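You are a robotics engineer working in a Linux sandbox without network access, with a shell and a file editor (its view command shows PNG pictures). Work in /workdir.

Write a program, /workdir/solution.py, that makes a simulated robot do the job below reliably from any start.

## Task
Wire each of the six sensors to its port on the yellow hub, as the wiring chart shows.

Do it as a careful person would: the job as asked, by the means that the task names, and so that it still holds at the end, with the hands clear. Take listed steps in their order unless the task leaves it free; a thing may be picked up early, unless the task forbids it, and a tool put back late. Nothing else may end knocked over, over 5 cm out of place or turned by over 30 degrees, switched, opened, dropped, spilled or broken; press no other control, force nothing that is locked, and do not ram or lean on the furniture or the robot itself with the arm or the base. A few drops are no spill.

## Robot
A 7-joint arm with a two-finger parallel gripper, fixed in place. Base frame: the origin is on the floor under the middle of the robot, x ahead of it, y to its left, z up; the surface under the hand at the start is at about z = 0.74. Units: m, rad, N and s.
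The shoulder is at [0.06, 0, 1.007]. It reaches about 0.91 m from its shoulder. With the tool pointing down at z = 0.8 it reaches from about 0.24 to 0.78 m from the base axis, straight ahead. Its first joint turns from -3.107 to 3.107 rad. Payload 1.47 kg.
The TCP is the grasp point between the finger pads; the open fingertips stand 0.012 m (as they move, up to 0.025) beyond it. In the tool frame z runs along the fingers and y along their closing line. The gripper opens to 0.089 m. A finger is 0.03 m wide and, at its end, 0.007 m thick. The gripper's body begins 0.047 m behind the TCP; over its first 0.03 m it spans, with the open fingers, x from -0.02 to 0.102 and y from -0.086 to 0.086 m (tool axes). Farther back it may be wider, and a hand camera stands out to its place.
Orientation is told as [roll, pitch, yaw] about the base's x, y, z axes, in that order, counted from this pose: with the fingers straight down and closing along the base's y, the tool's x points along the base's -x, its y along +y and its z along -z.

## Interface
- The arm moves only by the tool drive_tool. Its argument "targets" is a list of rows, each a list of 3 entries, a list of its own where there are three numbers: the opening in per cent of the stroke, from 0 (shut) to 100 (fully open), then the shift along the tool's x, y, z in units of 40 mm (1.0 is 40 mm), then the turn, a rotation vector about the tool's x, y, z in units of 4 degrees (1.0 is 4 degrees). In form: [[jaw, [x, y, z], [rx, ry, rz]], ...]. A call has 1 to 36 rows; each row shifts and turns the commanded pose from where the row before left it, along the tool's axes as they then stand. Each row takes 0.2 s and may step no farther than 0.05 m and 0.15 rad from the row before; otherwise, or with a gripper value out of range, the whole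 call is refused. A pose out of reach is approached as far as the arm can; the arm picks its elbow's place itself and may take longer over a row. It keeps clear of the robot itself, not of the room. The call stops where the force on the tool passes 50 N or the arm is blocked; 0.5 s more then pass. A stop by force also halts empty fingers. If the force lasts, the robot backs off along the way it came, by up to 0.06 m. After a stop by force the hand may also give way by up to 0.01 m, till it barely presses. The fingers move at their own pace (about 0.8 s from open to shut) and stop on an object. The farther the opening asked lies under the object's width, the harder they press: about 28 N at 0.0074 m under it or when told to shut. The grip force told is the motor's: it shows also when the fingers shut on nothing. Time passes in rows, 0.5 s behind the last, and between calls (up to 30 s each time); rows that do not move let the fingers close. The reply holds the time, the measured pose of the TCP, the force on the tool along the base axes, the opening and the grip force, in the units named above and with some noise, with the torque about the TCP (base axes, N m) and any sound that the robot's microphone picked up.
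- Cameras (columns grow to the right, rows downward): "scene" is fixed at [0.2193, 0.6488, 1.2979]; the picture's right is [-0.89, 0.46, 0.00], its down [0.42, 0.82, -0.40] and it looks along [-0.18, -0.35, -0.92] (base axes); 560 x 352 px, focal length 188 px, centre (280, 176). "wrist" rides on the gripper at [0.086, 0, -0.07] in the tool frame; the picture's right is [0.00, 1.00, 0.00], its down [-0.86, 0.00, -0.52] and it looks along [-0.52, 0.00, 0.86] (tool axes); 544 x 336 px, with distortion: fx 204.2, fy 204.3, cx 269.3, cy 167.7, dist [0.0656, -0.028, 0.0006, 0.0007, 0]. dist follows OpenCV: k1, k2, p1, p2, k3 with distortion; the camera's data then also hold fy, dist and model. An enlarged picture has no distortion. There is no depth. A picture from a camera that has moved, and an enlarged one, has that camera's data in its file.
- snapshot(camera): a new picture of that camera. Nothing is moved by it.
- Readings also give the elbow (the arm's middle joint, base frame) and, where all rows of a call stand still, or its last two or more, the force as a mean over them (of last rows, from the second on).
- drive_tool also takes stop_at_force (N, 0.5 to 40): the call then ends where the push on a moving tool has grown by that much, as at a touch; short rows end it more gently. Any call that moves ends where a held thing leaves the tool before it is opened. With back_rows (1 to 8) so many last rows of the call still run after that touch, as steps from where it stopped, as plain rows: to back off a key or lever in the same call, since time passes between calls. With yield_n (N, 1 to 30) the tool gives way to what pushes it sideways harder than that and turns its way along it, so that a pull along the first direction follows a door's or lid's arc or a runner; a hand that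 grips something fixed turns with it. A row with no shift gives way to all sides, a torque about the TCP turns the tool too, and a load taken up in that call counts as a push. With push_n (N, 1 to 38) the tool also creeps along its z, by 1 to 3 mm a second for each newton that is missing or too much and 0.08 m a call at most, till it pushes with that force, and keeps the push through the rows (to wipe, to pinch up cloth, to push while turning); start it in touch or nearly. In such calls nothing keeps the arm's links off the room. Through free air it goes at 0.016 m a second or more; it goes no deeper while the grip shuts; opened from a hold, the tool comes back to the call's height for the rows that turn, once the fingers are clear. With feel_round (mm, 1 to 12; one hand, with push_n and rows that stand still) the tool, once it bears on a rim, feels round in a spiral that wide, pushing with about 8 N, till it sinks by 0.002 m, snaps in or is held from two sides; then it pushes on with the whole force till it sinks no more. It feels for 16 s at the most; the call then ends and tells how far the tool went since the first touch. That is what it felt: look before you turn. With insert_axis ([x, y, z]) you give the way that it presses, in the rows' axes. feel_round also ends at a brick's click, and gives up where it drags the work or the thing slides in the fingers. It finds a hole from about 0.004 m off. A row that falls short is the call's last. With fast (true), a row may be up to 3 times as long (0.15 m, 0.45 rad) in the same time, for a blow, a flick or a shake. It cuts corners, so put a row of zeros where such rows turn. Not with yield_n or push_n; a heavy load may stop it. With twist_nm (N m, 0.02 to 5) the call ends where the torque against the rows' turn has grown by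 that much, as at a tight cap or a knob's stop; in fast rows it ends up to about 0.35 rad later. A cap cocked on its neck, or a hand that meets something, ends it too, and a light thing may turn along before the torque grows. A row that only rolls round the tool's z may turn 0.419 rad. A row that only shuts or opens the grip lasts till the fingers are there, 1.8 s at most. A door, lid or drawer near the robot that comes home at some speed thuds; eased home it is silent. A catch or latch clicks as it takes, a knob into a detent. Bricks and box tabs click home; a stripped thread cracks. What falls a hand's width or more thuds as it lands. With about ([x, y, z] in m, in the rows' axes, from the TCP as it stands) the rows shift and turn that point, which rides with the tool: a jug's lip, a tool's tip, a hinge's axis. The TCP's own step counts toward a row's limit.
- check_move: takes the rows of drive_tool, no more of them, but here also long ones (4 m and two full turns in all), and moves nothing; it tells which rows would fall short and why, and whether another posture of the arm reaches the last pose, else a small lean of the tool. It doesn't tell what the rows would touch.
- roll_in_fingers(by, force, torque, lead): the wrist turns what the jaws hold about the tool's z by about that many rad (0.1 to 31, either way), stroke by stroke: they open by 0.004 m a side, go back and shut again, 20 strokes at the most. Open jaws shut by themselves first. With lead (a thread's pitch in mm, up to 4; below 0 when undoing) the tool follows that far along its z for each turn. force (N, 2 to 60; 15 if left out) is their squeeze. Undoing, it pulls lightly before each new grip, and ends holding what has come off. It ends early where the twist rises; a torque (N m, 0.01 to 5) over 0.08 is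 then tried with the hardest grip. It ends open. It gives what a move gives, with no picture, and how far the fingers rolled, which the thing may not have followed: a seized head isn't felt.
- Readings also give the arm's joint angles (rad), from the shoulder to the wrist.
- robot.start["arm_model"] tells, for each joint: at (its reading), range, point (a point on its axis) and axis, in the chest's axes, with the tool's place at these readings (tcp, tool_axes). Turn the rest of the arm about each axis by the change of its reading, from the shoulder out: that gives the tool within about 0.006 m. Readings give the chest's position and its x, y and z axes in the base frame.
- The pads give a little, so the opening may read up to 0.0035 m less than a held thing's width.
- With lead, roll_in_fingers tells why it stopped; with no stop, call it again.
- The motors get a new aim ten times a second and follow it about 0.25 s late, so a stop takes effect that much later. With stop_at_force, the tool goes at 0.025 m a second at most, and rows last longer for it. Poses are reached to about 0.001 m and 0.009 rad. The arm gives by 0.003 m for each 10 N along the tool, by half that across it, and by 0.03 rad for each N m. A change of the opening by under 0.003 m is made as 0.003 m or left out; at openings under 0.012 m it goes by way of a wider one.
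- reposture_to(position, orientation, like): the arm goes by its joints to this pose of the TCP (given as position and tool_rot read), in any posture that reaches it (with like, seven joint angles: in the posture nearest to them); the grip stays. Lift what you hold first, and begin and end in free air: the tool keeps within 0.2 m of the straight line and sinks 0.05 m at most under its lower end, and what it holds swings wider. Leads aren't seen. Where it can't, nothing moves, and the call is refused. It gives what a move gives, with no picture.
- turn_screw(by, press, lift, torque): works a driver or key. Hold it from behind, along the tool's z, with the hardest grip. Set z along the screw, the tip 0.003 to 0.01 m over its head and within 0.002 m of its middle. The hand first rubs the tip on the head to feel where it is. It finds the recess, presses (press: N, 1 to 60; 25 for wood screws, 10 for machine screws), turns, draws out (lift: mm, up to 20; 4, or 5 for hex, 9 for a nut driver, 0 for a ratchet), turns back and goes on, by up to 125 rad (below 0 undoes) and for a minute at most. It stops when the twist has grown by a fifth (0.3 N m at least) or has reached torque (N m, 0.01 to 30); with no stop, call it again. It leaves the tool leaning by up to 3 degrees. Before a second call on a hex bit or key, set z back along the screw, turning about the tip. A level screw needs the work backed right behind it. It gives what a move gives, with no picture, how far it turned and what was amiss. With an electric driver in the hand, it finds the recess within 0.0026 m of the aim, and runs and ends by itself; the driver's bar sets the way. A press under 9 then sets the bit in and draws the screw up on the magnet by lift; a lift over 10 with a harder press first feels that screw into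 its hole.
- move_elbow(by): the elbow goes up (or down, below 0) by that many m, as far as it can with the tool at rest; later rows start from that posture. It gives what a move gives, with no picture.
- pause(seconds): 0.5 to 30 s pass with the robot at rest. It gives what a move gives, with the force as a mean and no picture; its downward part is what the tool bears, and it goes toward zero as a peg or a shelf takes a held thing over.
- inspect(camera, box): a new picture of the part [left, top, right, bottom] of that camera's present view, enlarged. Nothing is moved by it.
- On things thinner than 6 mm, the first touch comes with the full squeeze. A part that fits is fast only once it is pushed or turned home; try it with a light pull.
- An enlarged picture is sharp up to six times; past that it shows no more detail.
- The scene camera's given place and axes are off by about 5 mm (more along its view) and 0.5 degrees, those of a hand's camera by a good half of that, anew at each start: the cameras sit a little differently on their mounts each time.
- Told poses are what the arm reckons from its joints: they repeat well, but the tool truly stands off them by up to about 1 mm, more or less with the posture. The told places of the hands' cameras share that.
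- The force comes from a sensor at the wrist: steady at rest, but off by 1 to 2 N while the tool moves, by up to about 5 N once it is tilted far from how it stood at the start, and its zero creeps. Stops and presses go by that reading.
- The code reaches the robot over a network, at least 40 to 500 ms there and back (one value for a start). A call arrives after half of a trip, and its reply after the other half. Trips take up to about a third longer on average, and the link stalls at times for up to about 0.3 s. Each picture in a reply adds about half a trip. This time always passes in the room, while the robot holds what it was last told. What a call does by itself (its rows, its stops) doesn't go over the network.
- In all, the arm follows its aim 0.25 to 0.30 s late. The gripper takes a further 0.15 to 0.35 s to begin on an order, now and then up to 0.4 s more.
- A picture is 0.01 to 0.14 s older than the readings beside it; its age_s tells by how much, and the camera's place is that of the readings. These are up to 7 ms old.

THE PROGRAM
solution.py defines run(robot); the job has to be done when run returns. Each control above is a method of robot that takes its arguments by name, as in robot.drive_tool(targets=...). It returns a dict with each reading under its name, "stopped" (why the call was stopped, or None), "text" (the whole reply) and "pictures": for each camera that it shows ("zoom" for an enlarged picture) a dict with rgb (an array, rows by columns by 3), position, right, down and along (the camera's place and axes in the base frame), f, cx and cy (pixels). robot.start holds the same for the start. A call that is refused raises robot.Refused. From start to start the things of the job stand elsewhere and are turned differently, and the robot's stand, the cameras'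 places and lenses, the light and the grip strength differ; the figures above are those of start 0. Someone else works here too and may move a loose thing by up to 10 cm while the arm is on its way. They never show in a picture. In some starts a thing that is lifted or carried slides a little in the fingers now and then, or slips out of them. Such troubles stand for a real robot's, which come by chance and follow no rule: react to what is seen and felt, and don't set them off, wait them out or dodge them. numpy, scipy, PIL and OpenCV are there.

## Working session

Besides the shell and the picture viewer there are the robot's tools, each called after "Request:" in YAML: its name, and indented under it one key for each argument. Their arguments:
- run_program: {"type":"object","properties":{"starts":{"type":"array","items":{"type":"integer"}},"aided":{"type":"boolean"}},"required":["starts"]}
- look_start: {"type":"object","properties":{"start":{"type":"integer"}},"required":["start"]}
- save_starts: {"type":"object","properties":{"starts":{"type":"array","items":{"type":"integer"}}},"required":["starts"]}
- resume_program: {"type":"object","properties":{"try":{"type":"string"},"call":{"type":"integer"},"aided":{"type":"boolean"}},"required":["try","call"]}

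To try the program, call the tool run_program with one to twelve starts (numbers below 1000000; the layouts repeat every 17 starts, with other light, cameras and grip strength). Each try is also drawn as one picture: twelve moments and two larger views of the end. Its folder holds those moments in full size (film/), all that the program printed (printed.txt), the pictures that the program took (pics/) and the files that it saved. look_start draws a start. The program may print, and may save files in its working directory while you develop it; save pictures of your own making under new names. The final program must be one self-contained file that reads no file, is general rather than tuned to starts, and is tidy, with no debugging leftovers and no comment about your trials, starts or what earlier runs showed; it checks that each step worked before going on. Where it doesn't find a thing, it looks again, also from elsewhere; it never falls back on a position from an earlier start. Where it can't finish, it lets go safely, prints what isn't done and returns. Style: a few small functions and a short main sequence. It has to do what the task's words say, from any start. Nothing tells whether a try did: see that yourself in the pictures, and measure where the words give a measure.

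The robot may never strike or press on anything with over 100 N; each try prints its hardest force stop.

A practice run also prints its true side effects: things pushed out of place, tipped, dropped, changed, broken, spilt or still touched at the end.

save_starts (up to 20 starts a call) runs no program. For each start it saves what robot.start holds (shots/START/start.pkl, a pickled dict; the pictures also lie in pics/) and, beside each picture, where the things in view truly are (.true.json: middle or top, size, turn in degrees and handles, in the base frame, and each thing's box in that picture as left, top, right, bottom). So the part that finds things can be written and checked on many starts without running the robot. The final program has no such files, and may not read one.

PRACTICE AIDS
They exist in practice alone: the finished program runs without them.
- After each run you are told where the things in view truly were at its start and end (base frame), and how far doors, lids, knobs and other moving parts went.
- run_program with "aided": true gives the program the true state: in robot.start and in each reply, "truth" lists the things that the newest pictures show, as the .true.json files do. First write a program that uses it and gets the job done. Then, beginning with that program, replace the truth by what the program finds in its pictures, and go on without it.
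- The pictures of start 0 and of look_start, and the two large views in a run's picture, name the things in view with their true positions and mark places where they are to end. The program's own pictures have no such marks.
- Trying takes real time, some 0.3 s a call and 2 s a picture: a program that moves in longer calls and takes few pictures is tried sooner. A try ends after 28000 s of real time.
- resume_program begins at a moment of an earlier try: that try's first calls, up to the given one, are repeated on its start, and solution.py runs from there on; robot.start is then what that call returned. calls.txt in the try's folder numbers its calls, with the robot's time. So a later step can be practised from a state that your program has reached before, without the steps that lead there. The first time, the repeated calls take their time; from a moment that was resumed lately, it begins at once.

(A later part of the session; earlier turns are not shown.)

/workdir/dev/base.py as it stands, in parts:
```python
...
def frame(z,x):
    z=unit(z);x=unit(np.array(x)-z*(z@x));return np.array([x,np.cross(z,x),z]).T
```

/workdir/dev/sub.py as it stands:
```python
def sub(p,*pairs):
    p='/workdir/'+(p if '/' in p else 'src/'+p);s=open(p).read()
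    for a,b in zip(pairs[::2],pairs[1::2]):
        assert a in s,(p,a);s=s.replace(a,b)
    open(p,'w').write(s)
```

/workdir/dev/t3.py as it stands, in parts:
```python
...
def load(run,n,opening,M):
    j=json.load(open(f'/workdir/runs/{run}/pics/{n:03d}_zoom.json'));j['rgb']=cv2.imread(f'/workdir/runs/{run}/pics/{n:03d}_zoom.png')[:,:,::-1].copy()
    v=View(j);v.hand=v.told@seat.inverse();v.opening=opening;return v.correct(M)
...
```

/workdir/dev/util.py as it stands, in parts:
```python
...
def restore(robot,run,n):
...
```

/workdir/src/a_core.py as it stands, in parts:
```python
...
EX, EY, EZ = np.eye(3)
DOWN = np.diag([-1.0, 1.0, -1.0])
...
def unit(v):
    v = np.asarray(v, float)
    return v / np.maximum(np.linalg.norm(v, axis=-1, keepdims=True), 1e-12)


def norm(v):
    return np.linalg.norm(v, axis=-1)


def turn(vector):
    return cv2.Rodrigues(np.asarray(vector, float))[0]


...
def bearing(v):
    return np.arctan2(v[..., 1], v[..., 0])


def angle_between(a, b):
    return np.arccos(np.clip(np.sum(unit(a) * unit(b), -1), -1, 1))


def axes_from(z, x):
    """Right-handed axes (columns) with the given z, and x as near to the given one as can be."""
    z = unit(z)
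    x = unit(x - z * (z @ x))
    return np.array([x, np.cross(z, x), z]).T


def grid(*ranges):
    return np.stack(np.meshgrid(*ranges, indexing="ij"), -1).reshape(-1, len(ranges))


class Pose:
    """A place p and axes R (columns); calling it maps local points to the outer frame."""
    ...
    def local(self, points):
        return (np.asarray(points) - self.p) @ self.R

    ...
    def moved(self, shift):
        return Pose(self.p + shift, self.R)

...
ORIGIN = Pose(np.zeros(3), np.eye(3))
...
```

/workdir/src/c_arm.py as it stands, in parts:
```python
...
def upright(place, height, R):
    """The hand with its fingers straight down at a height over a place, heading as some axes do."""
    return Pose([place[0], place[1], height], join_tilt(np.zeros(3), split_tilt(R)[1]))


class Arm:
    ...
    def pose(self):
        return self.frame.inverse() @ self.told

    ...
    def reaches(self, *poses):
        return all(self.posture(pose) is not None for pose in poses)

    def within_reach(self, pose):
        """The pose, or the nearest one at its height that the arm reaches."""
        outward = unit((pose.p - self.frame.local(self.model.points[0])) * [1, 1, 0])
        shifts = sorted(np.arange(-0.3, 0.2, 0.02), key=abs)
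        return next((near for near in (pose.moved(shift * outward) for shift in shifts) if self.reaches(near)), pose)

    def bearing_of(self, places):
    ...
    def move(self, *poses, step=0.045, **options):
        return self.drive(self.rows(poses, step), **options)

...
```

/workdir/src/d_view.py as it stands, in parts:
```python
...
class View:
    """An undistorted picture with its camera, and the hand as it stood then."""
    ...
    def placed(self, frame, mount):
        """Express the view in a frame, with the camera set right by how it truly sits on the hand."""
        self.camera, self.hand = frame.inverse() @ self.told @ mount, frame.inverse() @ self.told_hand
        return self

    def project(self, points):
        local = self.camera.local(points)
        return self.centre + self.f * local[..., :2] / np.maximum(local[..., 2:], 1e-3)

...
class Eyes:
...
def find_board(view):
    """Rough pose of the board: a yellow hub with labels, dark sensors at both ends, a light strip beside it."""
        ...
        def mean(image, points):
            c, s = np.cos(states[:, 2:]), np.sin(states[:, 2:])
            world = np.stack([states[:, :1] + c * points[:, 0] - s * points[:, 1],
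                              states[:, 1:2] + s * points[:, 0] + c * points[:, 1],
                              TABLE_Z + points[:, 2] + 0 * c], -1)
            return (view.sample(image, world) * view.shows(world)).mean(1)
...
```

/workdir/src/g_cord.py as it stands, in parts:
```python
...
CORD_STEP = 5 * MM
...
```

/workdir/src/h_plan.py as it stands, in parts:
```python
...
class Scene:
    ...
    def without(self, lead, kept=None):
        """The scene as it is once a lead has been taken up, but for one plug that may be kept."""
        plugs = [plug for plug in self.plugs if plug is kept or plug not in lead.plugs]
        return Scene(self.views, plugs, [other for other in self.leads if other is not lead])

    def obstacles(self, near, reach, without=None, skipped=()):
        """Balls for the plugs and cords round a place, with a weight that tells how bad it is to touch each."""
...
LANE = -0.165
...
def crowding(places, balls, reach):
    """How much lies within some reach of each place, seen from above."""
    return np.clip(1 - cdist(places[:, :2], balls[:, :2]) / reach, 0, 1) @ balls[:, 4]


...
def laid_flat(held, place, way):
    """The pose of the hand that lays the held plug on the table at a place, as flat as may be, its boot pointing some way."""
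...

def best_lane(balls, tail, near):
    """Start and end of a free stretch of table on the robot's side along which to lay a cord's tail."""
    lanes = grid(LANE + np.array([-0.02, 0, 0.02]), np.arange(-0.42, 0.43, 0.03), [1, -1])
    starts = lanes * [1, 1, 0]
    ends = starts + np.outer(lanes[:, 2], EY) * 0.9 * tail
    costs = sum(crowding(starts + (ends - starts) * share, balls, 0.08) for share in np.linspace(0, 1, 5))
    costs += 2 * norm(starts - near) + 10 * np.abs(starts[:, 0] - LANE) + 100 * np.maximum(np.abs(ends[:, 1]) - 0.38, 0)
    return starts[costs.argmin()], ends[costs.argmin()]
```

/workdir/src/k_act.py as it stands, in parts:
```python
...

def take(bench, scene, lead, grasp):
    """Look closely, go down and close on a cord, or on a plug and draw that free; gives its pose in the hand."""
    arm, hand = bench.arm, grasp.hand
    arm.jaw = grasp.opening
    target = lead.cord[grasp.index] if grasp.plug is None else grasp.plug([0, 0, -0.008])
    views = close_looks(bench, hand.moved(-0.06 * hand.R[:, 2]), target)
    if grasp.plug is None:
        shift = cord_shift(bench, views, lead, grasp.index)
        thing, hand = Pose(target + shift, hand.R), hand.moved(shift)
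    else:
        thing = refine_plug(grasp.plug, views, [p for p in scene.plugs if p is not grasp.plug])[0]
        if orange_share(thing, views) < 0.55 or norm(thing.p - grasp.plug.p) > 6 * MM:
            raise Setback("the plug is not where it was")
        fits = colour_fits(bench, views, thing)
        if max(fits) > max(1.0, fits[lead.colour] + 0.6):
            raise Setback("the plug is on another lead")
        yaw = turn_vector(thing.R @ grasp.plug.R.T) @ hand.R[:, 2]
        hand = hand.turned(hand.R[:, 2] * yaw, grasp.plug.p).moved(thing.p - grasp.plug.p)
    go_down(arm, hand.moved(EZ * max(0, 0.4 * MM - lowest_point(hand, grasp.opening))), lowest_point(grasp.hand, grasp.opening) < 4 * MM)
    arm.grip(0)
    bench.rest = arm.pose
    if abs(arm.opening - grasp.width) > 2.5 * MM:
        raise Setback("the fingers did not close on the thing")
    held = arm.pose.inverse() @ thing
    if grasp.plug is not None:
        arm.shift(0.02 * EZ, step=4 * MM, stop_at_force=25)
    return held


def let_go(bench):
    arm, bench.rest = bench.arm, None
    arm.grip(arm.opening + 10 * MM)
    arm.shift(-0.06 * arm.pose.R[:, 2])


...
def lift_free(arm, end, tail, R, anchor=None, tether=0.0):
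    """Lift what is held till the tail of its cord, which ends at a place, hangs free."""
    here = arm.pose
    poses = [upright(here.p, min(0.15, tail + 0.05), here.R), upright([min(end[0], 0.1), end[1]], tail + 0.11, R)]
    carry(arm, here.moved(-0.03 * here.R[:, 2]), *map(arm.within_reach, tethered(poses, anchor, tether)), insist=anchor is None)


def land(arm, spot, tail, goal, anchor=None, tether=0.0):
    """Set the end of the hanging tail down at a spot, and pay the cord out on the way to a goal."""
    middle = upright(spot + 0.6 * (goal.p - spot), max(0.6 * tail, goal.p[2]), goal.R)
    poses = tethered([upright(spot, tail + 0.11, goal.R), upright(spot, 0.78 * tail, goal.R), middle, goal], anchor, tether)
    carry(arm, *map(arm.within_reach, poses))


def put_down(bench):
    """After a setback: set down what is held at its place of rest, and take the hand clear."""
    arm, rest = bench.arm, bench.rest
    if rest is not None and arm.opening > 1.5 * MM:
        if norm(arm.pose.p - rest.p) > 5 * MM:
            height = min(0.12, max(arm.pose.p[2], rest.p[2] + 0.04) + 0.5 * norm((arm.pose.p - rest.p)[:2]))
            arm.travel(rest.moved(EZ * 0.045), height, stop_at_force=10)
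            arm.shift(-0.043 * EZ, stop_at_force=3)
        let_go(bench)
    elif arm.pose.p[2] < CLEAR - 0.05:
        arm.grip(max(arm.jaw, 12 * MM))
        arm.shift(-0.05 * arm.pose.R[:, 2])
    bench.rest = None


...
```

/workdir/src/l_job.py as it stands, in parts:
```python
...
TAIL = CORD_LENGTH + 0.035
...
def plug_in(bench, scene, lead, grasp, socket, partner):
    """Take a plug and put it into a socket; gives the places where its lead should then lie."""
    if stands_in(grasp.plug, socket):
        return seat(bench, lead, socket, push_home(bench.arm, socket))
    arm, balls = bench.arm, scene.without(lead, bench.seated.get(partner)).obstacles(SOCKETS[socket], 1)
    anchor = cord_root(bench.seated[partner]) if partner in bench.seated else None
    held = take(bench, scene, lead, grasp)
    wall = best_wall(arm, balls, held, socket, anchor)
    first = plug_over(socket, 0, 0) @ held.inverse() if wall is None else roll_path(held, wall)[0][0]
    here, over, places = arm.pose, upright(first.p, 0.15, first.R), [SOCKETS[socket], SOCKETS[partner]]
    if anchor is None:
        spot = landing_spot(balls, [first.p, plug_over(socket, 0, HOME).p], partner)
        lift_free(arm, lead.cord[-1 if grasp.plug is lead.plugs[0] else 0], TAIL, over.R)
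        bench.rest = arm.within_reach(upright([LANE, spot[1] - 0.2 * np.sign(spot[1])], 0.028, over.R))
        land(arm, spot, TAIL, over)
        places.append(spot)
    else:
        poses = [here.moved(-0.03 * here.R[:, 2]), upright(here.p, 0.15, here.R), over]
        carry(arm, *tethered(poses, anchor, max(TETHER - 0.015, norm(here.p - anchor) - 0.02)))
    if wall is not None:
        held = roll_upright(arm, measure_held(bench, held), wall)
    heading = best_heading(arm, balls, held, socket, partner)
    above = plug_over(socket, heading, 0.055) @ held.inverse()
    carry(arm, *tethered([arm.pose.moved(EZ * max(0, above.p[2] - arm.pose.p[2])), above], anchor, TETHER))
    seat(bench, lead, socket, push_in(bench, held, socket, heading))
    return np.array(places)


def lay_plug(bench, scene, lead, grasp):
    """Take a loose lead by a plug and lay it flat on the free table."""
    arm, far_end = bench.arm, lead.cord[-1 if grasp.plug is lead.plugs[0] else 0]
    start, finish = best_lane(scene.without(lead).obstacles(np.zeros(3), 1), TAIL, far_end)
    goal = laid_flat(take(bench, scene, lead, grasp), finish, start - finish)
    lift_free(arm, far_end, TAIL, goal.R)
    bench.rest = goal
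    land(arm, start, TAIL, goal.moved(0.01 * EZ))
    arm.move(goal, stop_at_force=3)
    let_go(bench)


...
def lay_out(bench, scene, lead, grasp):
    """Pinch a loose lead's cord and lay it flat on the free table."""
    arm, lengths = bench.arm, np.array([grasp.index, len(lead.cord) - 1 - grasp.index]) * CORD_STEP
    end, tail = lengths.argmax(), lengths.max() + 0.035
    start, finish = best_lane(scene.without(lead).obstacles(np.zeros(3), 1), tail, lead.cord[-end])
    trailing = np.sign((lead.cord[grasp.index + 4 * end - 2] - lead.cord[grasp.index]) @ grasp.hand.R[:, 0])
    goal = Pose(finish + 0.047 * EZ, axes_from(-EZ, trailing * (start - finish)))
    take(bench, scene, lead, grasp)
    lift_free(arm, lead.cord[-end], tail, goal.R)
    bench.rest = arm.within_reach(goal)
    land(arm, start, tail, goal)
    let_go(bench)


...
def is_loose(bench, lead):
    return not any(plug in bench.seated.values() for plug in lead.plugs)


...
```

```bash
cd /workdir; cat src/d_view.py; cat dev/util.py; ls shots/4 shots/4/pics
```

```text
# ---------------------------------------------------------------- pictures

class View:
    """An undistorted picture with its camera, and the hand as it stood then."""

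    def __init__(self, picture, hand=ORIGIN, opening=0.0):
        self.rgb = picture["rgb"]
        self.f, self.centre = picture["f"], np.array([picture["cx"], picture["cy"]])
        axes = np.array([picture["right"], picture["down"], picture["along"]]).T
        self.told = self.camera = Pose(picture["position"], Rotation.from_matrix(axes).as_matrix())
        self.told_hand, self.hand, self.opening = hand, hand, opening
        self.cache = {}

    def placed(self, frame, mount):
        """Express the view in a frame, with the camera set right by how it truly sits on the hand."""
        self.camera, self.hand = frame.inverse() @ self.told @ mount, frame.inverse() @ self.told_hand
        return self

    def project(self, points):
        local = self.camera.local(points)
        return self.centre + self.f * local[..., :2] / np.maximum(local[..., 2:], 1e-3)

    def rays(self, pixels):
        flat = (np.asarray(pixels) - self.centre) / self.f
        return unit(np.concatenate([flat, np.ones(flat.shape[:-1] + (1,))], -1)) @ self.camera.R.T

    def pixel_size(self, points):
        return self.camera.local(points)[..., 2] / self.f

    def shows(self, points, margin=0):
        pixels = self.project(points)
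        return ((pixels >= margin) & (pixels <= np.array(self.rgb.shape[1::-1]) - 1 - margin)).all(-1)

    def sample(self, image, points):
        """Values of an image of this view at some points in space."""
        pixels = self.project(points).astype(np.float32).reshape(-1, 2)
        count = len(pixels)
        pixels = np.resize(pixels, (-(-count // 1024), 1024, 2))
        values = cv2.remap(image, pixels, None, cv2.INTER_LINEAR, borderMode=cv2.BORDER_REPLICATE)
        return values.reshape((-1,) + image.shape[2:])[:count].reshape(np.shape(points)[:-1] + image.shape[2:])

    def behind_fingers(self, points):
        boxes = finger_boxes(self.opening) + np.array([[-MM], [MM]])
        return boxes_hide(self.hand.local(self.camera.p), self.hand.local(points), boxes)

    def sees(self, points):
        """Whether points are in the picture and hidden neither by the board nor by the fingers."""
        behind_board = boxes_hide(self.camera.p, points, BLOCKS + np.array([[MM], [-MM]]))
        return self.shows(points) & ~behind_board & ~self.behind_fingers(points)

    def smooth(self):
        return cv2.GaussianBlur(self.rgb.astype(np.float32), (0, 0), 0.7)


class Eyes:
    """Takes enlarged pictures with the wrist camera, in the arm's working frame."""

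    def __init__(self, robot, arm):
        self.robot, self.arm = robot, arm
        self.lens = robot.start["pictures"]["wrist"]
        self.seat = arm.told.inverse() @ View(self.lens).told
        self.mount = ORIGIN

    def look_at(self, point, zoom):
        lens, size = self.lens, np.array(self.lens["rgb"].shape[1::-1])
        local = (self.arm.pose @ self.seat @ self.mount).local(point)
        flat = local[:2] / max(local[2], 1e-3)
        square = min(flat @ flat, 2.0)
        k1, k2 = lens.get("dist", [0, 0])[:2]
        pixel = np.array([lens["cx"], lens["cy"]]) + lens["f"] * flat * (1 + k1 * square + k2 * square ** 2)
        half = size / zoom / 2
        pixel = np.clip(pixel, half, size - half)
        reply = self.robot.inspect(camera="wrist", box=np.r_[pixel - half, pixel + half].tolist())
        return View(reply["pictures"]["zoom"], self.arm.told, self.arm.opening).placed(self.arm.frame, self.mount)


def colour_terms(rgb):
    """Hue on the red-to-yellow scale (0 red, 1 yellow), warm saturation and brightness."""
    red, green, blue = np.moveaxis(rgb, -1, 0)
    return (green - blue) / np.maximum(red - blue, 1), (red - blue) / (red + 12), rgb.mean(-1)


# ---------------------------------------------------------------- the board

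def board_pose(x, y, z, heading):
    return Pose([x, y, z], turn(EZ * heading))


def find_board(view):
    """Rough pose of the board: a yellow hub with labels, dark sensors at both ends, a light strip beside it."""
    hue, warm, light = colour_terms(view.smooth())
    yellow = ((hue > 0.45) & (hue < 0.95) & (warm > 0.4)).astype(np.float32)
    level = np.log(light + 10).astype(np.float32)
    pale = np.where(yellow > 0, 0, np.clip(level - np.median(level), -0.7, 0.7)).astype(np.float32)
    hub = grid([-46, -12, 14], np.linspace(-110, 110, 12), [46]) * MM
    sensors = grid([-12, 14], np.r_[-295:-130:15, 135:300:15], [46]) * MM
    labels = np.vstack([SOCKETS, SENSORS + EY * 0.018, SENSORS - EY * 0.018]) - EX * 0.021
    strip = grid([67, 83], np.linspace(-285, 285, 16), [20]) * MM
    around = grid([48, 102], np.linspace(-285, 285, 16), [8]) * MM
    beyond = np.vstack([sensors, around])

    def score(states):
        def mean(image, points):
            c, s = np.cos(states[:, 2:]), np.sin(states[:, 2:])
            world = np.stack([states[:, :1] + c * points[:, 0] - s * points[:, 1],
                              states[:, 1:2] + s * points[:, 0] + c * points[:, 1],
                              TABLE_Z + points[:, 2] + 0 * c], -1)
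            return (view.sample(image, world) * view.shows(world)).mean(1)
        return (2 * mean(yellow, hub) - 2 * mean(yellow, beyond) + mean(pale, labels) - mean(pale, sensors)
                + mean(pale, strip) - mean(pale, around))

    places = grid(np.arange(-0.9, 0.95, 0.012), np.arange(-0.9, 0.95, 0.012), [TABLE_Z + TOP])
    blurred = cv2.dilate(yellow, np.ones((5, 5)))
    places = places[view.shows(places) & (view.sample(blurred, places) > 0.5) & (norm(places[:, :2]) < 0.95)]
    if not len(places):
        return None, 0.0
    best = []
    for heading in np.radians(np.arange(0, 360, 4)):
        states = np.c_[places[:, :2], np.full(len(places), heading)]
        scores = score(states)
        best.append((scores.max(), states[scores.argmax()]))
    states = np.array([state for _, state in sorted(best, key=lambda b: -b[0])[:4]])
    for scale in (1, 0.3):
        steps = np.arange(-4, 5) * scale
        states = (states[:, None] + grid(steps * 3 * MM, steps * 3 * MM, steps * 0.01)).reshape(-1, 3)
        scores = score(states)
        states = states[[scores.argmax()]]
    x, y, heading = states[0]
    return board_pose(x, y, TABLE_Z, heading), scores.max()


def find_circle(view, centre, radius, search):
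    """Pixel of the middle of a level circle that lies within search of centre, or None."""
    cell = 0.25 * MM
    size, reach = int((radius + search + MM) / cell), int(search / cell)
    steps = np.arange(-size, size + 1) * cell
    patch = view.sample(view.smooth(), centre + grid(steps, steps, [0]).reshape(len(steps), -1, 3))
    slope_x, slope_y = np.gradient(cv2.GaussianBlur(np.log(patch + 15), (0, 0), 1.0), axis=(0, 1))
    edges = []
    for angle in np.arange(32) * np.pi / 16:
        c, s = np.float32(np.cos(angle)), np.float32(np.sin(angle))
        at = (float(size + radius / cell * s), float(size + radius / cell * c))
        radial = cv2.getRectSubPix(slope_x * c + slope_y * s, (2 * reach + 1,) * 2, at)
        edges.append(norm(radial))
    total = np.sqrt(edges).mean(0)
    i, j = np.unravel_index(total.argmax(), total.shape)
    if min(i, j) == 0 or max(i, j) == 2 * reach or np.percentile(np.array(edges)[:, i, j], 20) < 0.02:
        return None
    offset = [i - reach + peak_offset(total[i - 1:i + 2, j]), j - reach + peak_offset(total[i, j - 1:j + 2]), 0]
    return view.project(centre + np.array(offset) * cell)


def peak_offset(three):
    return 0.5 * (three[0] - three[2]) / min(three[0] - 2 * three[1] + three[2], -1e-9)


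def robust_fit(residuals, values, scale, rounds=8):
    """Gauss-Newton fit that gives outliers little weight."""
    values = np.array(values, float)
    for _ in range(rounds):
        r = residuals(values)
        J = np.array([(residuals(values + step) - r) / 1e-5 for step in np.eye(len(values)) * 1e-5]).T
        weight = 1 / np.sqrt(1 + (r / scale) ** 2)
        values -= np.linalg.lstsq(J * weight[:, None], r * weight, rcond=None)[0]
    return values


def calibrate(views, board):
    """Fit the board's pose and the camera's seat on the hand to the sockets and holes in the views."""
    marks = [(p, RING_RADIUS) for p in SOCKETS] + [(p, HOLE_RADIUS) for p in HOLES]

    def poses(values):
        return board.nudged(values[:6]), ORIGIN.nudged(values[6:])

    def errors(values):
        fitted, mount = poses(values)
        return np.vstack([(view.placed(fitted, mount).project(points) - pixels) * view.pixel_size(points)[:, None]
                          for view, points, pixels in found])

    values, prior = np.zeros(12), np.array([0.002, 0.002, 0.1] + [0.02, 0.02, 0.002] + [0.05] * 3 + [0.02] * 3)
    for search, scale in ((9 * MM, 1.5 * MM), (3 * MM, 0.4 * MM)):
        fitted, mount = poses(values)
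        found = []
        for view in views:
            view.placed(fitted, mount)
            seen = [(p, find_circle(view, p, radius, search)) for p, radius in marks
                    if view.shows(p, (radius + search) / view.pixel_size(p)) and view.sees(p + EZ * MM)]
            seen = [(p, pixel) for p, pixel in seen if pixel is not None]
            if seen:
                found.append((view, np.array([p for p, _ in seen]), np.array([pixel for _, pixel in seen])))
        if sum(len(points) for _, points, _ in found) < 20:
            raise Setback("too few sockets seen")
        values = robust_fit(lambda v: np.r_[errors(v).ravel(), v * prior], values, scale)
    if np.median(norm(errors(values))) > 0.7 * MM:
        raise Setback("the sockets do not fit the board")
    return poses(values)


import pickle, time, os
np.set_printoptions(precision=4,suppress=True,linewidth=170)
P=lambda q:(q.p,q.R)
def pack(v): return (dict(rgb=v.rgb,f=v.f,cx=v.centre[0],cy=v.centre[1],position=v.told.p,right=v.told.R[:,0],down=v.told.R[:,1],along=v.told.R[:,2]),P(v.told_hand),v.opening)
def fmt(p): return '%s z%s x%s'%((p.p*1e3).round(1),p.R[:,2].round(2),p.R[:,0].round(2))
class Counted:
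    def __init__(s,robot,n=0,start=None): s.r=robot;s.n=n;s.start=start or robot.start;s.t=0;s.Refused=robot.Refused
    def __getattr__(s,k):
        f=getattr(s.r,k)
        def g(**kw):
            s.n+=1;r=f(**kw);s.t=r.get('t',s.t)
            if r.get('stopped') or 'heard' in r['text']: LOG('   call',s.n,(r.get('stopped') or '')[:40],[l for l in r['text'].split('\n') if 'heard' in l],np.round(r['ft_force'],1),'open %.4f'%r['opening'])
            return r
        return g
def LOG(*a):
    with open('log.txt','a') as f: print(*a,file=f)
def save(bench,scene=None):
    d=dict(start=bench.robot.start,frame=P(bench.arm.frame),mount=P(bench.eyes.mount),white=bench.white,wiring=bench.wiring,seated={k:P(v) for k,v in bench.seated.items()},t=bench.robot.t,jaw=bench.arm.jaw,tried=bench.tried,colours=bench.colours)
    if scene is not None:
        d.update(views=[pack(v) for v in scene.views],plugs=[P(p) for p in scene.plugs],leads=[(l.colour,[scene.plugs.index(p) for p in l.plugs],l.cord,l.clarity) for l in scene.leads])
        cv2.imwrite('sk%04d.png'%bench.robot.n,sketch(scene.leads,scene.plugs))
    pickle.dump(d,open('st%04d.pkl'%bench.robot.n,'wb'))
def restore(robot,run,n):
    d=pickle.load(open('/workdir/runs/%s/st%04d.pkl'%(run,n),'rb'))
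    bench=Bench(Counted(robot,n,d['start']) if robot else type('R',(),dict(start=d['start'])))
    bench.arm.frame,bench.eyes.mount,bench.white,bench.wiring=Pose(*d['frame']),Pose(*d['mount']),d['white'],d['wiring']
    bench.seated={k:Pose(*v) for k,v in d['seated'].items()}
    if robot: bench.arm.note(robot.start)
    bench.arm.jaw=d['jaw'];scene=None;bench.tried=d.get('tried',[])
    if 'views' in d:
        plugs=[next((q for q in bench.seated.values() if norm(q.p-p[0])<1e-9),Pose(*p)) for p in d['plugs']]
        scene=Scene([View(p,Pose(*h),o).placed(bench.arm.frame,bench.eyes.mount) for p,h,o in d['views']],plugs,[Lead(c,[plugs[i] for i in I],cord,cl) for c,I,cord,cl in d['leads']])
    bench.colours=d.get('colours') or {k:next((l.colour for l in scene.leads if v in l.plugs),0) for k,v in bench.seated.items()}
    return bench,scene
def draw(view,plugs=(),cords=(),scale=1.0,pts=None):
    im=cv2.resize(view.rgb[:,:,::-1],None,fx=scale,fy=scale,interpolation=cv2.INTER_CUBIC)
    F=lambda P:np.round(((view.project(P)+.5)*scale-.5)*16).astype(np.int32)
    for k,p in enumerate(plugs):
        if not view.shows(p.p,-200): continue
        for part in PARTS: cv2.polylines(im,[cv2.convexHull(F(p(plug_skin((part,),0.001))))],True,(0,255,0),1,cv2.LINE_AA,4)
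    for c in cords: cv2.polylines(im,[F(c)],False,(255,255,0),1,cv2.LINE_AA,4)
    if pts is not None:
        for q in F(pts): cv2.circle(im,tuple(q.tolist()),16,(255,0,255),-1,cv2.LINE_AA,4)
    return im
PAL=[(0,220,255),(255,255,255),(0,0,0),(0,200,0),(0,0,220),(200,0,160)]
def sketch(leads,plugs,w=960,h=580):
    im=np.full((h,w,3),(150,120,100),np.uint8)
    F=lambda Q:np.c_[w/2-Q[:,1]*1000,300-Q[:,0]*1000].round().astype(np.int32)
    for lo,hi in BLOCKS[[3,0,1,2,4]]:
        a,b=F(np.array([lo,hi]));cv2.rectangle(im,a.tolist(),b.tolist(),(110,110,110) if hi[2]>.01 else (170,170,170),-1)
    for q in F(np.vstack([SOCKETS,HOLES])): cv2.circle(im,q.tolist(),6,(190,190,190),1)
    for p in plugs:
        for part in PARTS[::-1]: cv2.fillConvexPoly(im,cv2.convexHull(F(p(plug_skin((part,),.002)))),(0,130,255) if part is BODY or part is BOOT else (220,220,220))
    seg=sorted(((l.cord[k][2],k,l) for l in leads for k in range(len(l.cord)-1)),key=lambda t:t[0])
    for z,k,l in seg:
        a,b=F(l.cord[k:k+2]);cv2.line(im,a.tolist(),b.tolist(),PAL[l.colour],int(2+z/.025) if l.clarity[k]>.05 else 1)
    return im
SHOTS=[]
def shot(label,im):
    im=np.ascontiguousarray(cv2.resize(im,(480,300),interpolation=cv2.INTER_AREA));cv2.putText(im,label,(3,14),0,0.5,(0,255,255),1);SHOTS.append(im)
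    L=SHOTS+[SHOTS[0]*0]*(-len(SHOTS)%4)
    cv2.imwrite('sheet.png',np.vstack([np.hstack(L[i:i+4]) for i in range(0,len(L),4)]))
def scene_shot(bench,label,point=None,zoom=3):
    v=View(bench.robot.start['pictures']['scene']).placed(bench.arm.frame,ORIGIN)
    c=v.project(bench.arm.pose.p if point is None else point);h=np.array([280,176])/zoom;c=np.clip(c,h,np.array([560,352])-h)
    shot(label,bench.robot.inspect(camera='scene',box=np.r_[c-h,c+h].tolist())['pictures']['zoom']['rgb'][:,:,::-1])
def wrist_shot(bench,label,point,zoom=1.05,plugs=()):
    shot(label,draw(bench.eyes.look_at(point,zoom),plugs))
shots/4:
pics
start.pkl

shots/4/pics:
000_scene.json
000_scene.png
000_scene.true.json
000_wrist.json
000_wrist.png
000_wrist.true.json
```

```bash
cd /workdir; cat > dev/t37.py <<'E'
import glob,pickle,sys
exec(''.join(open(f).read() for f in sorted(glob.glob('/workdir/src/[a-y]_*.py'))))
ims=[]
for s in (0,2,4,7,9,13):
    st=pickle.load(open('/workdir/shots/%d/start.pkl'%s,'rb'));v=View(st['pictures']['scene']);fr=find_board(v)[0];v.placed(fr,ORIGIN)
    im=np.ascontiguousarray(v.rgb[:,:,::-1])
    for x,z,c in((-.275,0,(0,255,0)),(-.235,0,(255,255,0)),(-.29,-.2,(255,0,255))):
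        cv2.polylines(im,[v.project(np.array([[x,-.5,z],[x,.5,z]])).round().astype(np.int32)],False,c,1)
    print(s,v.camera.p.round(2),fr.p.round(2))
    ims.append(im)
cv2.imwrite('/workdir/v/m.png',np.vstack([np.hstack(ims[i:i+2]) for i in range(0,6,2)]))
E
python3 dev/t37.py; ls runs/028_start22 runs/028_start22/pics | head -40; sed -n 1,60p src/e_plug.py
```

```text
0 [0.02 0.31 0.56] [0.43 0.42 0.74]
2 [-0.14  0.4   0.71] [0.54 0.1  0.74]
4 [0.09 0.23 0.71] [0.5  0.42 0.74]
7 [-0.2  -0.51  0.55] [0.6  0.01 0.74]
9 [-0.16  0.59  0.55] [0.56 0.06 0.74]
13 [ 0.06 -0.25  0.71] [ 0.35 -0.43  0.74]
runs/028_start22:
calls.txt
film
film.png
log.txt
pics
printed.txt
sheet.png
solution.py

runs/028_start22/pics:
728_zoom.json
728_zoom.png
729_zoom.json
729_zoom.png
731_zoom.json
731_zoom.png
733_zoom.json
733_zoom.png


# ---------------------------------------------------------------- finding plugs

class Orange:
    """The orange of a view: its depth from the edge in pixels, its outline, and the bare table around it."""

    def __init__(self, view):
        rgb = view.smooth()
        hue, warm, _ = colour_terms(rgb)
        redness = rgb[..., 0] - rgb[..., 1]
        tinted = (hue > 0.33 * warm - 0.10) & (hue < 0.45) & (warm > 0.2)
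        core = cv2.morphologyEx((tinted & (warm > 0.42) & (redness > 18)).astype(np.uint8), cv2.MORPH_OPEN, np.ones((3, 3)))
        level = cv2.dilate(redness * core, np.ones((5, 5)))
        share = np.where(level > 0, redness / np.maximum(level, 1), 0) * ((hue > 0.33 * warm - 0.13) & (hue < 0.5))
        fine = (cv2.resize(share.astype(np.float32), None, fx=2, fy=2) > 0.52).astype(np.uint8)
        fine |= cv2.resize(cv2.erode(core, np.ones((3, 3))), None, fx=2, fy=2, interpolation=cv2.INTER_NEAREST)
        signed = (cv2.distanceTransform(fine, cv2.DIST_L2, 5) - cv2.distanceTransform(1 - fine, cv2.DIST_L2, 5)) / 2
        self.depth = np.clip(cv2.resize(signed, None, fx=0.5, fy=0.5, interpolation=cv2.INTER_AREA), -99, 99)
        contours = [c[::2, 0] for c in cv2.findContours(fine, cv2.RETR_LIST, cv2.CHAIN_APPROX_NONE)[0] if len(c) > 16]
        pixels = np.vstack(contours + [np.zeros((0, 2))]) / 2 - 0.25
        pixels = pixels[((pixels > 1) & (pixels < np.array(rgb.shape[1::-1]) - 2)).all(1)]
        self.outline = pixels
        self.table = ((rgb[..., 2] > 1.08 * rgb[..., 0] + 3) & (rgb[..., 1] > rgb[..., 0] + 2)
                      & (rgb[..., 2] > 0.95 * rgb[..., 1]) & (rgb[..., 2] > 30)).astype(np.uint8)

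    @staticmethod
    def of(view):
        if "orange" not in view.cache:
            view.cache["orange"] = Orange(view)
        return view.cache["orange"]


FAN = np.arange(24) * np.pi / 12


def silhouette(plug, eyes, rays, parts=(BODY, BOOT)):
    """How far rays pass outside the plug, and the slope of that by the plug's shift and turn."""
    best, slopes = np.full(len(rays), np.inf), np.zeros((len(rays), 6))
    every, offset = np.arange(len(rays)), eyes - plug.p
    for index, outline in parts:
        axis = plug.R[:, index]
        across = unit(np.cross(rays, axis))
        along = np.cross(rays, across)
        lift = np.outer(along @ axis, np.sin(FAN))
        support = lift[..., None] * outline[:, 0] + np.sqrt(np.maximum(1 - lift ** 2, 0))[..., None] * outline[:, 1]
        gaps = np.outer((across * offset).sum(1), np.cos(FAN)) + np.outer((along * offset).sum(1), np.sin(FAN)) - support.max(2)
        k = gaps.argmax(1)
        normal = across * np.cos(FAN[k, None]) + along * np.sin(FAN[k, None])
        height, radius = outline[support[every, k].argmax(1)].T
        touch = height[:, None] * axis + radius[:, None] * unit(normal - np.outer(normal @ axis, axis))
        nearer = gaps[every, k] < best
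        best[nearer] = gaps[every, k][nearer]
        slopes[nearer] = -np.c_[normal, np.cross(touch, normal)][nearer]
    return best, slopes


def outline_rays(views, centre, count, others=()):
    """Rays through the orange outline round a place, without those that belong to other plugs."""
    eyes, rays = [np.zeros((0, 3))], [np.zeros((0, 3))]
```

View /workdir/v/m.png

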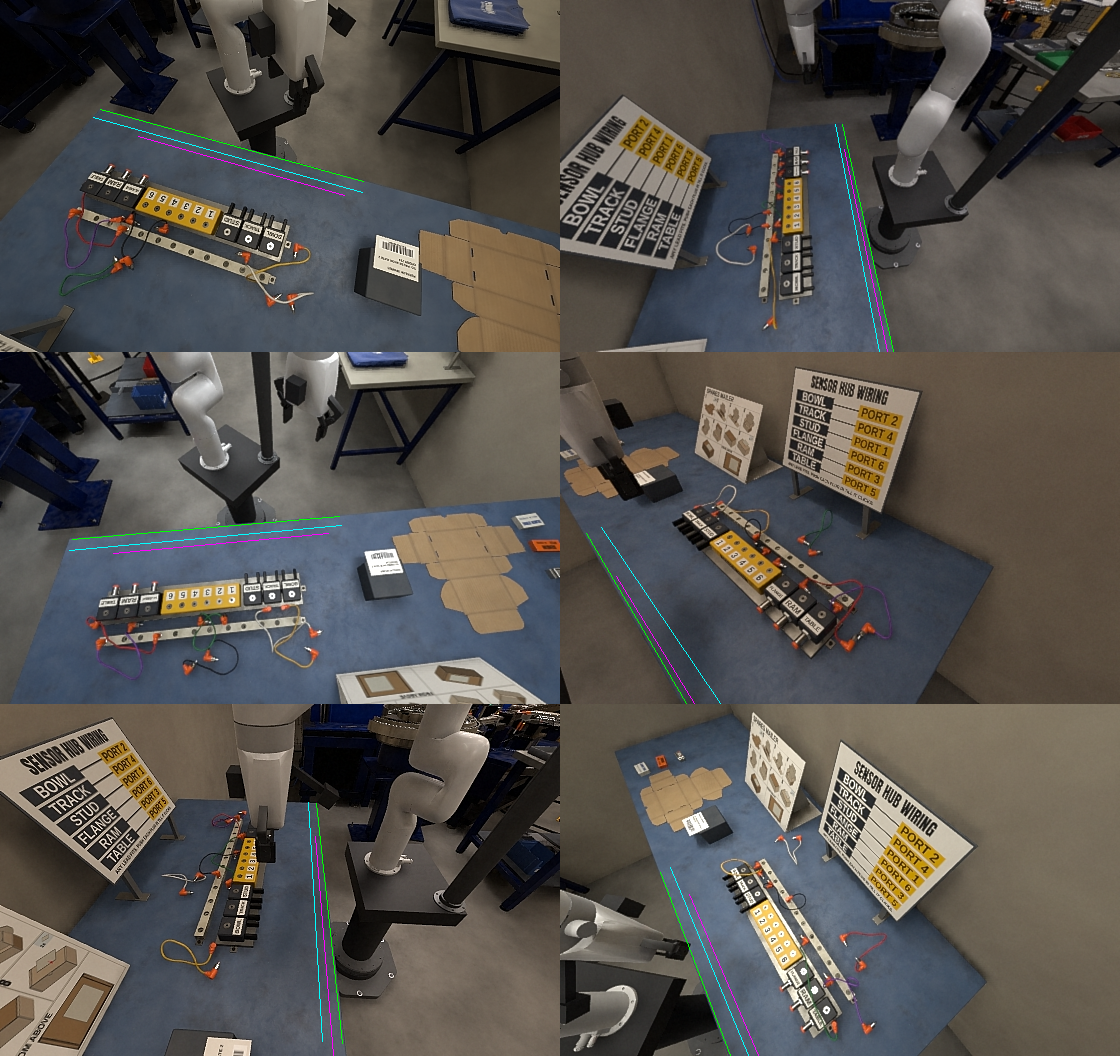

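```bash
cd /workdir; cat dev/sub.py; cat > /tmp/e1.py <<'E'
exec(open('/workdir/dev/sub.py').read())
sub('c_arm.py','''        """The pose, or the nearest one at its height that the arm reaches."""
        outward = unit((pose.p - self.frame.local(self.model.points[0])) * [1, 1, 0])
        shifts = sorted(np.arange(-0.3, 0.2, 0.02), key=abs)
        return next((near for near in (pose.moved(shift * outward) for shift in shifts) if self.reaches(near)), pose)
''','''        """The pose, or the nearest one at its height that the arm reaches, with the fingers leaning outward if need be."""
        outward = unit((pose.p - self.frame.local(self.model.points[0])) * [1, 1, 0])
        nearby = (Pose(pose.p + shift * outward, turn(np.cross(outward, EZ) * lean) @ pose.R)
                  for shift, lean in grid(sorted(np.arange(-15, 10) * 0.02, key=abs), [0, 0.15, 0.3, 0.45]))
        return next((near for near in nearby if self.reaches(near)), pose)
''')
s=open('/workdir/src/h_plan.py').read()
s=s[:s.index('def best_lane')]+'''def best_lane(arm, balls, tail, near):
    """Start and end of a free stretch of table along which to lay a loose lead's tail.

    It lies behind the strip, from where no lead can reach over the table's edge and slide off."""
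    lanes = grid([0.14, 0.165, 0.19], np.arange(-0.18, 0.28, 0.03), [1, -1])
    ends = lanes * [1, 1, 0]
    starts = ends + np.outer(lanes[:, 2], EY) * 0.9 * tail
    costs = sum(weight * crowding(ends + (starts - ends) * share, balls, 0.07) for share, weight in ((0, 1), (0.2, 0.5), (0.6, 0.1), (1, 0.1)))
    costs += 2 * norm(starts - near) + 15 * ends[:, 0] + 2 * np.abs(starts[:, 1]) + 100 * np.maximum(np.abs(starts[:, 1]) - 0.27, 0)
    for k in np.argsort(costs):
        if arm.reaches(Pose(ends[k] + 0.09 * EZ, turn(-0.4 * EY) @ DOWN)):
            break
    return starts[k], ends[k]
'''
open('/workdir/src/h_plan.py','w').write(s)
sub('l_job.py','''        bench.rest = arm.within_reach(upright([LANE, spot[1] - 0.2 * np.sign(spot[1])], 0.028, over.R))
''','''        bench.rest = arm.within_reach(upright(best_lane(arm, balls, 0, spot)[1], 0.03, over.R))
''','''def lay_plug(bench, scene, lead, grasp):
    """Take a loose lead by a plug and lay it flat on the free table."""
    arm, far_end = bench.arm, lead.cord[-1 if grasp.plug is lead.plugs[0] else 0]
    start, finish = best_lane(scene.without(lead).obstacles(np.zeros(3), 1), TAIL, far_end)
    goal = laid_flat(take(bench, scene, lead, grasp), finish, start - finish)
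    lift_free(arm, far_end, TAIL, goal.R)
    bench.rest = goal
    land(arm, start, TAIL, goal.moved(0.01 * EZ))
    arm.move(goal, stop_at_force=3)
    let_go(bench)
''','''def lay_plug(bench, scene, lead, grasp):
    """Take a loose lead by a plug and lay it flat on the free table."""
    far_end = lead.cord[-1 if grasp.plug is lead.plugs[0] else 0]
    start, finish = best_lane(bench.arm, scene.without(lead).obstacles(np.zeros(3), 1), TAIL, far_end)
    lay(bench, far_end, TAIL, start, laid_flat(take(bench, scene, lead, grasp), finish, start - finish))
''','''    arm, lengths = bench.arm, np.array([grasp.index, len(lead.cord) - 1 - grasp.index]) * CORD_STEP
''','''    lengths = np.array([grasp.index, len(lead.cord) - 1 - grasp.index]) * CORD_STEP
''','''    start, finish = best_lane(scene.without(lead).obstacles(np.zeros(3), 1), tail, lead.cord[-end])
''','''    start, finish = best_lane(bench.arm, scene.without(lead).obstacles(np.zeros(3), 1), tail, lead.cord[-end])
''','''    goal = Pose(finish + 0.047 * EZ, axes_from(-EZ, trailing * (start - finish)))
    take(bench, scene, lead, grasp)
    lift_free(arm, lead.cord[-end], tail, goal.R)
    bench.rest = arm.within_reach(goal)
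    land(arm, start, tail, goal)
    let_go(bench)
''','''    take(bench, scene, lead, grasp)
    lay(bench, lead.cord[-end], tail, start, Pose(finish + 0.045 * EZ, axes_from(-EZ, trailing * (start - finish))))
''')
sub('k_act.py','''def put_down(bench):''','''def lay(bench, end, tail, start, goal):
    """Lift a loose lead free, lay its tail from a start, and let go at a goal."""
    arm = bench.arm
    lift_free(arm, end, tail, goal.R)
    bench.rest = arm.within_reach(goal)
    land(arm, start, tail, bench.rest.moved(0.012 * EZ))
    arm.move(bench.rest, stop_at_force=3)
    let_go(bench)


def put_down(bench):''','min(0.12, max(arm.pose.p[2], rest.p[2] + 0.04)','min(0.14, max(arm.pose.p[2], rest.p[2] + 0.04)')
E
python3 /tmp/e1.py; cat > dev/t38.py <<'E'
import glob,pickle,sys
exec(''.join(open(f).read() for f in sorted(glob.glob('/workdir/src/[a-y]_*.py')))+open('/workdir/dev/util.py').read())
mm=lambda p:np.round(np.asarray(p)*1e3).astype(int).tolist()
for run in ('027_start17','027_start18','027_start19','027_start20','027_start21','027_start22'):
    fs=sorted(glob.glob('/workdir/runs/%s/st*.pkl'%run))
    for f in (fs[0],fs[10]):
        b,sc=restore(None,run,int(f[-8:-4]));arm=b.arm
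        lead=[l for l in sc.leads if is_loose(b,l)][0];t=time.time()
        s,e=best_lane(arm,sc.without(lead).obstacles(np.zeros(3),1),TAIL,lead.cord[-1])
        R=axes_from(-EZ,e-s);goal=Pose(e+.028*EZ,R)
        mid=upright(s+.6*(goal.p-s),.6*TAIL,R)
        P_=[arm.within_reach(p) for p in (upright(s,TAIL+.11,R),upright(s,.78*TAIL,R),mid,goal)]
        print(run[4:],mm(s[:2]),mm(e[:2]),' '.join('%s/%.2f'%(mm(p.p),angle_between(p.R[:,2],-EZ)) for p in P_),'%.1fs'%(time.time()-t))
E
python3 dev/t38.py
```

```text
def sub(p,*pairs):
    p='/workdir/'+(p if '/' in p else 'src/'+p);s=open(p).read()
    for a,b in zip(pairs[::2],pairs[1::2]):
        assert a in s,(p,a);s=s.replace(a,b)
    open(p,'w').write(s)
start17 [165, -84] [165, 240] [125, -82, 470]/0.45 [165, -84, 281]/0.30 [165, 110, 216]/0.30 [165, 240, 28]/0.30 0.1s
start17 [140, -54] [140, 270] [120, -54, 470]/0.45 [140, -54, 281]/0.15 [140, 140, 216]/0.15 [140, 270, 28]/0.30 0.0s
start18 [190, -264] [190, 60] [76, -225, 470]/0.45 [171, -258, 281]/0.45 [190, -70, 216]/0.30 [190, 60, 28]/0.15 0.1s
start18 [140, 144] [140, -180] [101, 135, 470]/0.45 [140, 144, 281]/0.30 [140, -50, 216]/0.15 [140, -180, 28]/0.00 0.1s
start19 [140, 144] [140, -180] [140, 144, 470]/0.45 [140, 144, 281]/0.15 [140, -50, 216]/0.00 [140, -180, 28]/0.00 0.0s
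start19 [140, -54] [140, 270] [140, -54, 470]/0.30 [140, -54, 281]/0.00 [140, 140, 216]/0.00 [140, 270, 28]/0.15 0.0s
start20 [190, -234] [190, 90] [78, -190, 470]/0.45 [171, -227, 281]/0.45 [190, -40, 216]/0.30 [190, 90, 28]/0.15 0.1s
start20 [190, 234] [190, -90] [112, 216, 470]/0.45 [190, 234, 281]/0.45 [190, 40, 216]/0.30 [190, -90, 28]/0.30 0.1s
start21 [165, 144] [165, -180] [67, 127, 470]/0.45 [165, 144, 281]/0.45 [165, -50, 216]/0.45 [165, -180, 28]/0.45 0.1s
start21 [190, 204] [190, -120] [54, 171, 470]/0.45 [151, 194, 281]/0.45 [190, 10, 216]/0.45 [190, -120, 28]/0.45 0.1s
start22 [190, 234] [190, -90] [112, 215, 470]/0.45 [190, 234, 281]/0.45 [190, 40, 216]/0.15 [190, -90, 28]/0.15 0.1s
start22 [190, 234] [190, -90] [112, 215, 470]/0.45 [190, 234, 281]/0.45 [190, 40, 216]/0.15 [190, -90, 28]/0.15 0.1s
```

```bash
cd /workdir; cat > /tmp/e2.py <<'E'
exec(open('/workdir/dev/sub.py').read())
sub('h_plan.py','''    for k in np.argsort(costs):
        if arm.reaches(Pose(ends[k] + 0.09 * EZ, turn(-0.4 * EY) @ DOWN)):
            break
    return starts[k], ends[k]
''','''    k = next((k for k in np.argsort(costs) if arm.reaches(Pose(ends[k] + 0.09 * EZ, turn(-0.33 * EY) @ DOWN))), costs.argmin())
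    return starts[k], ends[k]
''')
E
python3 /tmp/e2.py; python3 dev/t38.py | tail -5; cat > dev/t39.py <<'E'
import glob,pickle,sys,json
exec(''.join(open(f).read() for f in sorted(glob.glob('/workdir/src/[a-y]_*.py'))))
for s in sorted(int(d.split('/')[-1]) for d in glob.glob('/workdir/shots/*')):
    if len(sys.argv)>1 and s<int(sys.argv[1]): continue
    st=pickle.load(open('/workdir/shots/%d/start.pkl'%s,'rb'));v=View(st['pictures']['scene']);fr,sc=find_board(v)
    print(s,s%17,fr.p[:2].round(3),'%.1f'%np.degrees(bearing(fr.R[:,0])),'score %.2f'%sc,'mean %.0f'%v.rgb.mean())
E
python3 dev/t39.py; cat src/i_chart.py
```

```text
start20 [190, 234] [190, -90] [112, 216, 470]/0.45 [190, 234, 281]/0.45 [190, 40, 216]/0.30 [190, -90, 28]/0.30 0.1s
start21 [165, 174] [165, -150] [48, 149, 470]/0.45 [145, 170, 281]/0.45 [165, -20, 216]/0.45 [165, -150, 28]/0.30 0.1s
start21 [165, 204] [165, -120] [49, 174, 470]/0.45 [146, 199, 281]/0.45 [165, 10, 216]/0.45 [165, -120, 28]/0.30 0.1s
start22 [190, 234] [190, -90] [112, 215, 470]/0.45 [190, 234, 281]/0.45 [190, 40, 216]/0.15 [190, -90, 28]/0.15 0.1s
start22 [190, 234] [190, -90] [112, 215, 470]/0.45 [190, 234, 281]/0.45 [190, 40, 216]/0.15 [190, -90, 28]/0.15 0.1s
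0 0 [0.43  0.418] 45.5 score 3.75 mean 67
1 1 [ 0.453 -0.387] -44.6 score 3.31 mean 73
2 2 [0.541 0.098] 0.0 score 3.66 mean 71
3 3 [0.509 0.347] 45.0 score 3.82 mean 91
4 4 [0.503 0.423] 45.3 score 3.69 mean 93
5 5 [ 0.601 -0.046] -0.2 score 3.72 mean 84
6 6 [ 0.386 -0.387] -45.1 score 3.69 mean 94
7 7 [0.6   0.013] 0.2 score 3.83 mean 76
8 8 [0.555 0.137] 0.3 score 3.88 mean 93
9 9 [0.561 0.058] 0.4 score 3.00 mean 77
10 10 [ 0.411 -0.346] -44.4 score 3.58 mean 62
11 11 [ 0.564 -0.004] 0.2 score 3.91 mean 89
12 12 [ 0.498 -0.272] -45.0 score 3.67 mean 72
13 13 [ 0.352 -0.427] -44.7 score 3.34 mean 101
14 14 [ 0.639 -0.032] -0.6 score 3.65 mean 72
15 15 [ 0.316 -0.453] -45.3 score 3.66 mean 88
16 16 [0.55  0.104] -0.2 score 3.77 mean 88


# ---------------------------------------------------------------- reading the chart

CHART = Pose([0.29, 0, 0.12], axes_from([0.907, 0, -0.421], -EY))
LABEL = Pose([-0.029, 0, 0], axes_from(-EZ, -EY))


def flat_picture(view, plane, across, down):
    """A piece of a plane as if seen square on."""
    return view.sample(view.smooth(), plane(grid(down, across, [0])[:, [1, 0, 2]] * MM).reshape(len(down), len(across), 3))


def chart_rows(rgb):
    """For each row of the chart, the name in its dark box and the number in its yellow box, with ink high."""
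    hue, warm, _ = colour_terms(rgb)
    red = rgb[..., 0] / np.percentile(rgb[60:-60, 60:-60, 0], 80)
    yellow = cv2.morphologyEx(((hue > 0.45) & (warm > 0.5)).astype(np.uint8), cv2.MORPH_CLOSE, np.ones((1, 9)))
    rows = []
    for x, y, width, height, _ in cv2.connectedComponentsWithStats(cv2.morphologyEx(yellow, cv2.MORPH_OPEN, np.ones((9, 9))))[2][1:]:
        row = red[y + height // 8:y + height - height // 8]
        dark = np.nonzero((row[:, :x] < 0.6).mean(0) > 0.8)[0]
        if 100 < width < 180 and 20 < height < 45 and len(dark) > 5:
            line = row[:, dark[-1] + 10:x - 10]
            if (line.min(0) < 0.88 * np.median(line, 0)).mean() > 0.8:
                name = row[:, dark[dark > dark[-1] - 1.3 * width][0] + 3:dark[-1] - 2]
                rows.append((lettering(name), lettering(-row[:, x + 4 * width // 5 - 3:x + width - 4])))
    return rows


def lettering(ink):
    """A patch cut down to the width of its letters."""
    middle = ink[len(ink) // 5:-len(ink) // 5].max(0)
    columns = np.nonzero(middle > (middle.min() + middle.max()) / 2)[0]
    return ink[:, max(0, columns[0] - 2):columns[-1] + 3]


def likeness(letters, label):
    """How well some letters match a label at their best size."""
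    best = -1.0
    for height, stretch in grid(np.arange(18, 56, 1.5), [0.9, 1, 1.1]):
        size = round(height * stretch * letters.shape[1] / letters.shape[0]), round(height)
        if size[0] <= label.shape[1] and max(size[0] / label.shape[1], size[1] / label.shape[0]) > 0.6:
            best = max(best, cv2.matchTemplate(label, cv2.resize(letters, size), cv2.TM_CCOEFF_NORMED).max())
    return best


def matches(scores):
    rows, columns = linear_sum_assignment(-np.array(scores))
    if np.sort(np.array(scores)[rows, columns])[1] < 0.55:
        raise Setback("the chart is not clear")
    return columns


def read_chart(chart_view, board_views):
    """Pairs of a sensor's socket and a port, by matching the chart's lettering with the labels on the board."""
    rows = chart_rows(flat_picture(chart_view, CHART, np.arange(-260, 260), np.arange(-340, 30)))
    if len(rows) != len(SENSORS):
        raise Setback("the chart's rows are not all seen")
    labels = []
    for k, socket in enumerate(SOCKETS):
        plane, half = LABEL.moved(socket), 13 if k < len(PORTS) else 26
        patches = [flat_picture(view, plane, np.arange(-half, half, 0.4), np.arange(-12, 12, 0.4))[..., 0]
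                   for view in views_of(board_views, plane.p + EZ * MM)]
        labels.append(-np.median(patches, 0))
    sensors = matches([[likeness(name, label) for label in labels[len(PORTS):]] for name, _ in rows])
    ports = matches([[likeness(number, label) for label in labels[:len(PORTS)]] for _, number in rows])
    return sorted(zip((len(PORTS) + sensors).tolist(), ports.tolist()))
```

Request:
save_starts:
  starts: [340,341,342,343,344,345,346,347,348,349,350,351,352,353,354,355,356]

```text
shots/340: start.pkl, pics/000_scene.true.json, pics/000_wrist.true.json
shots/341: start.pkl, pics/000_scene.true.json, pics/000_wrist.true.json
shots/342: start.pkl, pics/000_scene.true.json, pics/000_wrist.true.json
shots/343: start.pkl, pics/000_scene.true.json, pics/000_wrist.true.json
shots/344: start.pkl, pics/000_scene.true.json, pics/000_wrist.true.json
shots/345: start.pkl, pics/000_scene.true.json, pics/000_wrist.true.json
shots/346: start.pkl, pics/000_scene.true.json, pics/000_wrist.true.json
shots/347: start.pkl, pics/000_scene.true.json, pics/000_wrist.true.json
shots/348: start.pkl, pics/000_scene.true.json, pics/000_wrist.true.json
shots/349: start.pkl, pics/000_scene.true.json, pics/000_wrist.true.json
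shots/350: start.pkl, pics/000_scene.true.json, pics/000_wrist.true.json
shots/351: start.pkl, pics/000_scene.true.json, pics/000_wrist.true.json
shots/352: start.pkl, pics/000_scene.true.json, pics/000_wrist.true.json
shots/353: start.pkl, pics/000_scene.true.json, pics/000_wrist.true.json
shots/354: start.pkl, pics/000_scene.true.json, pics/000_wrist.true.json
shots/355: start.pkl, pics/000_scene.true.json, pics/000_wrist.true.json
shots/356: start.pkl, pics/000_scene.true.json, pics/000_wrist.true.json
```

```bash
cd /workdir; python3 dev/t39.py 340
```

```text
340 0 [0.422 0.422] 44.9 score 3.65 mean 90
341 1 [ 0.464 -0.394] -44.6 score 3.60 mean 68
342 2 [0.545 0.116] -0.2 score 3.29 mean 102
343 3 [0.495 0.356] 44.6 score 3.74 mean 83
344 4 [0.5   0.414] 45.0 score 3.32 mean 88
345 5 [ 0.602 -0.058] 0.0 score 3.95 mean 99
346 6 [ 0.397 -0.387] -45.0 score 3.32 mean 100
347 7 [0.608 0.004] 0.0 score 3.66 mean 70
348 8 [0.551 0.144] -0.2 score 3.82 mean 80
349 9 [0.544 0.043] 0.2 score 3.69 mean 85
350 10 [ 0.413 -0.345] -44.7 score 3.58 mean 96
351 11 [0.551 0.007] 0.0 score 3.85 mean 88
352 12 [ 0.496 -0.27 ] -44.4 score 3.84 mean 89
353 13 [ 0.355 -0.429] -45.1 score 3.53 mean 93
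354 14 [ 0.638 -0.051] 0.2 score 3.70 mean 88
355 15 [ 0.318 -0.461] -45.1 score 3.77 mean 71
356 16 [0.559 0.091] 0.4 score 3.73 mean 85
```

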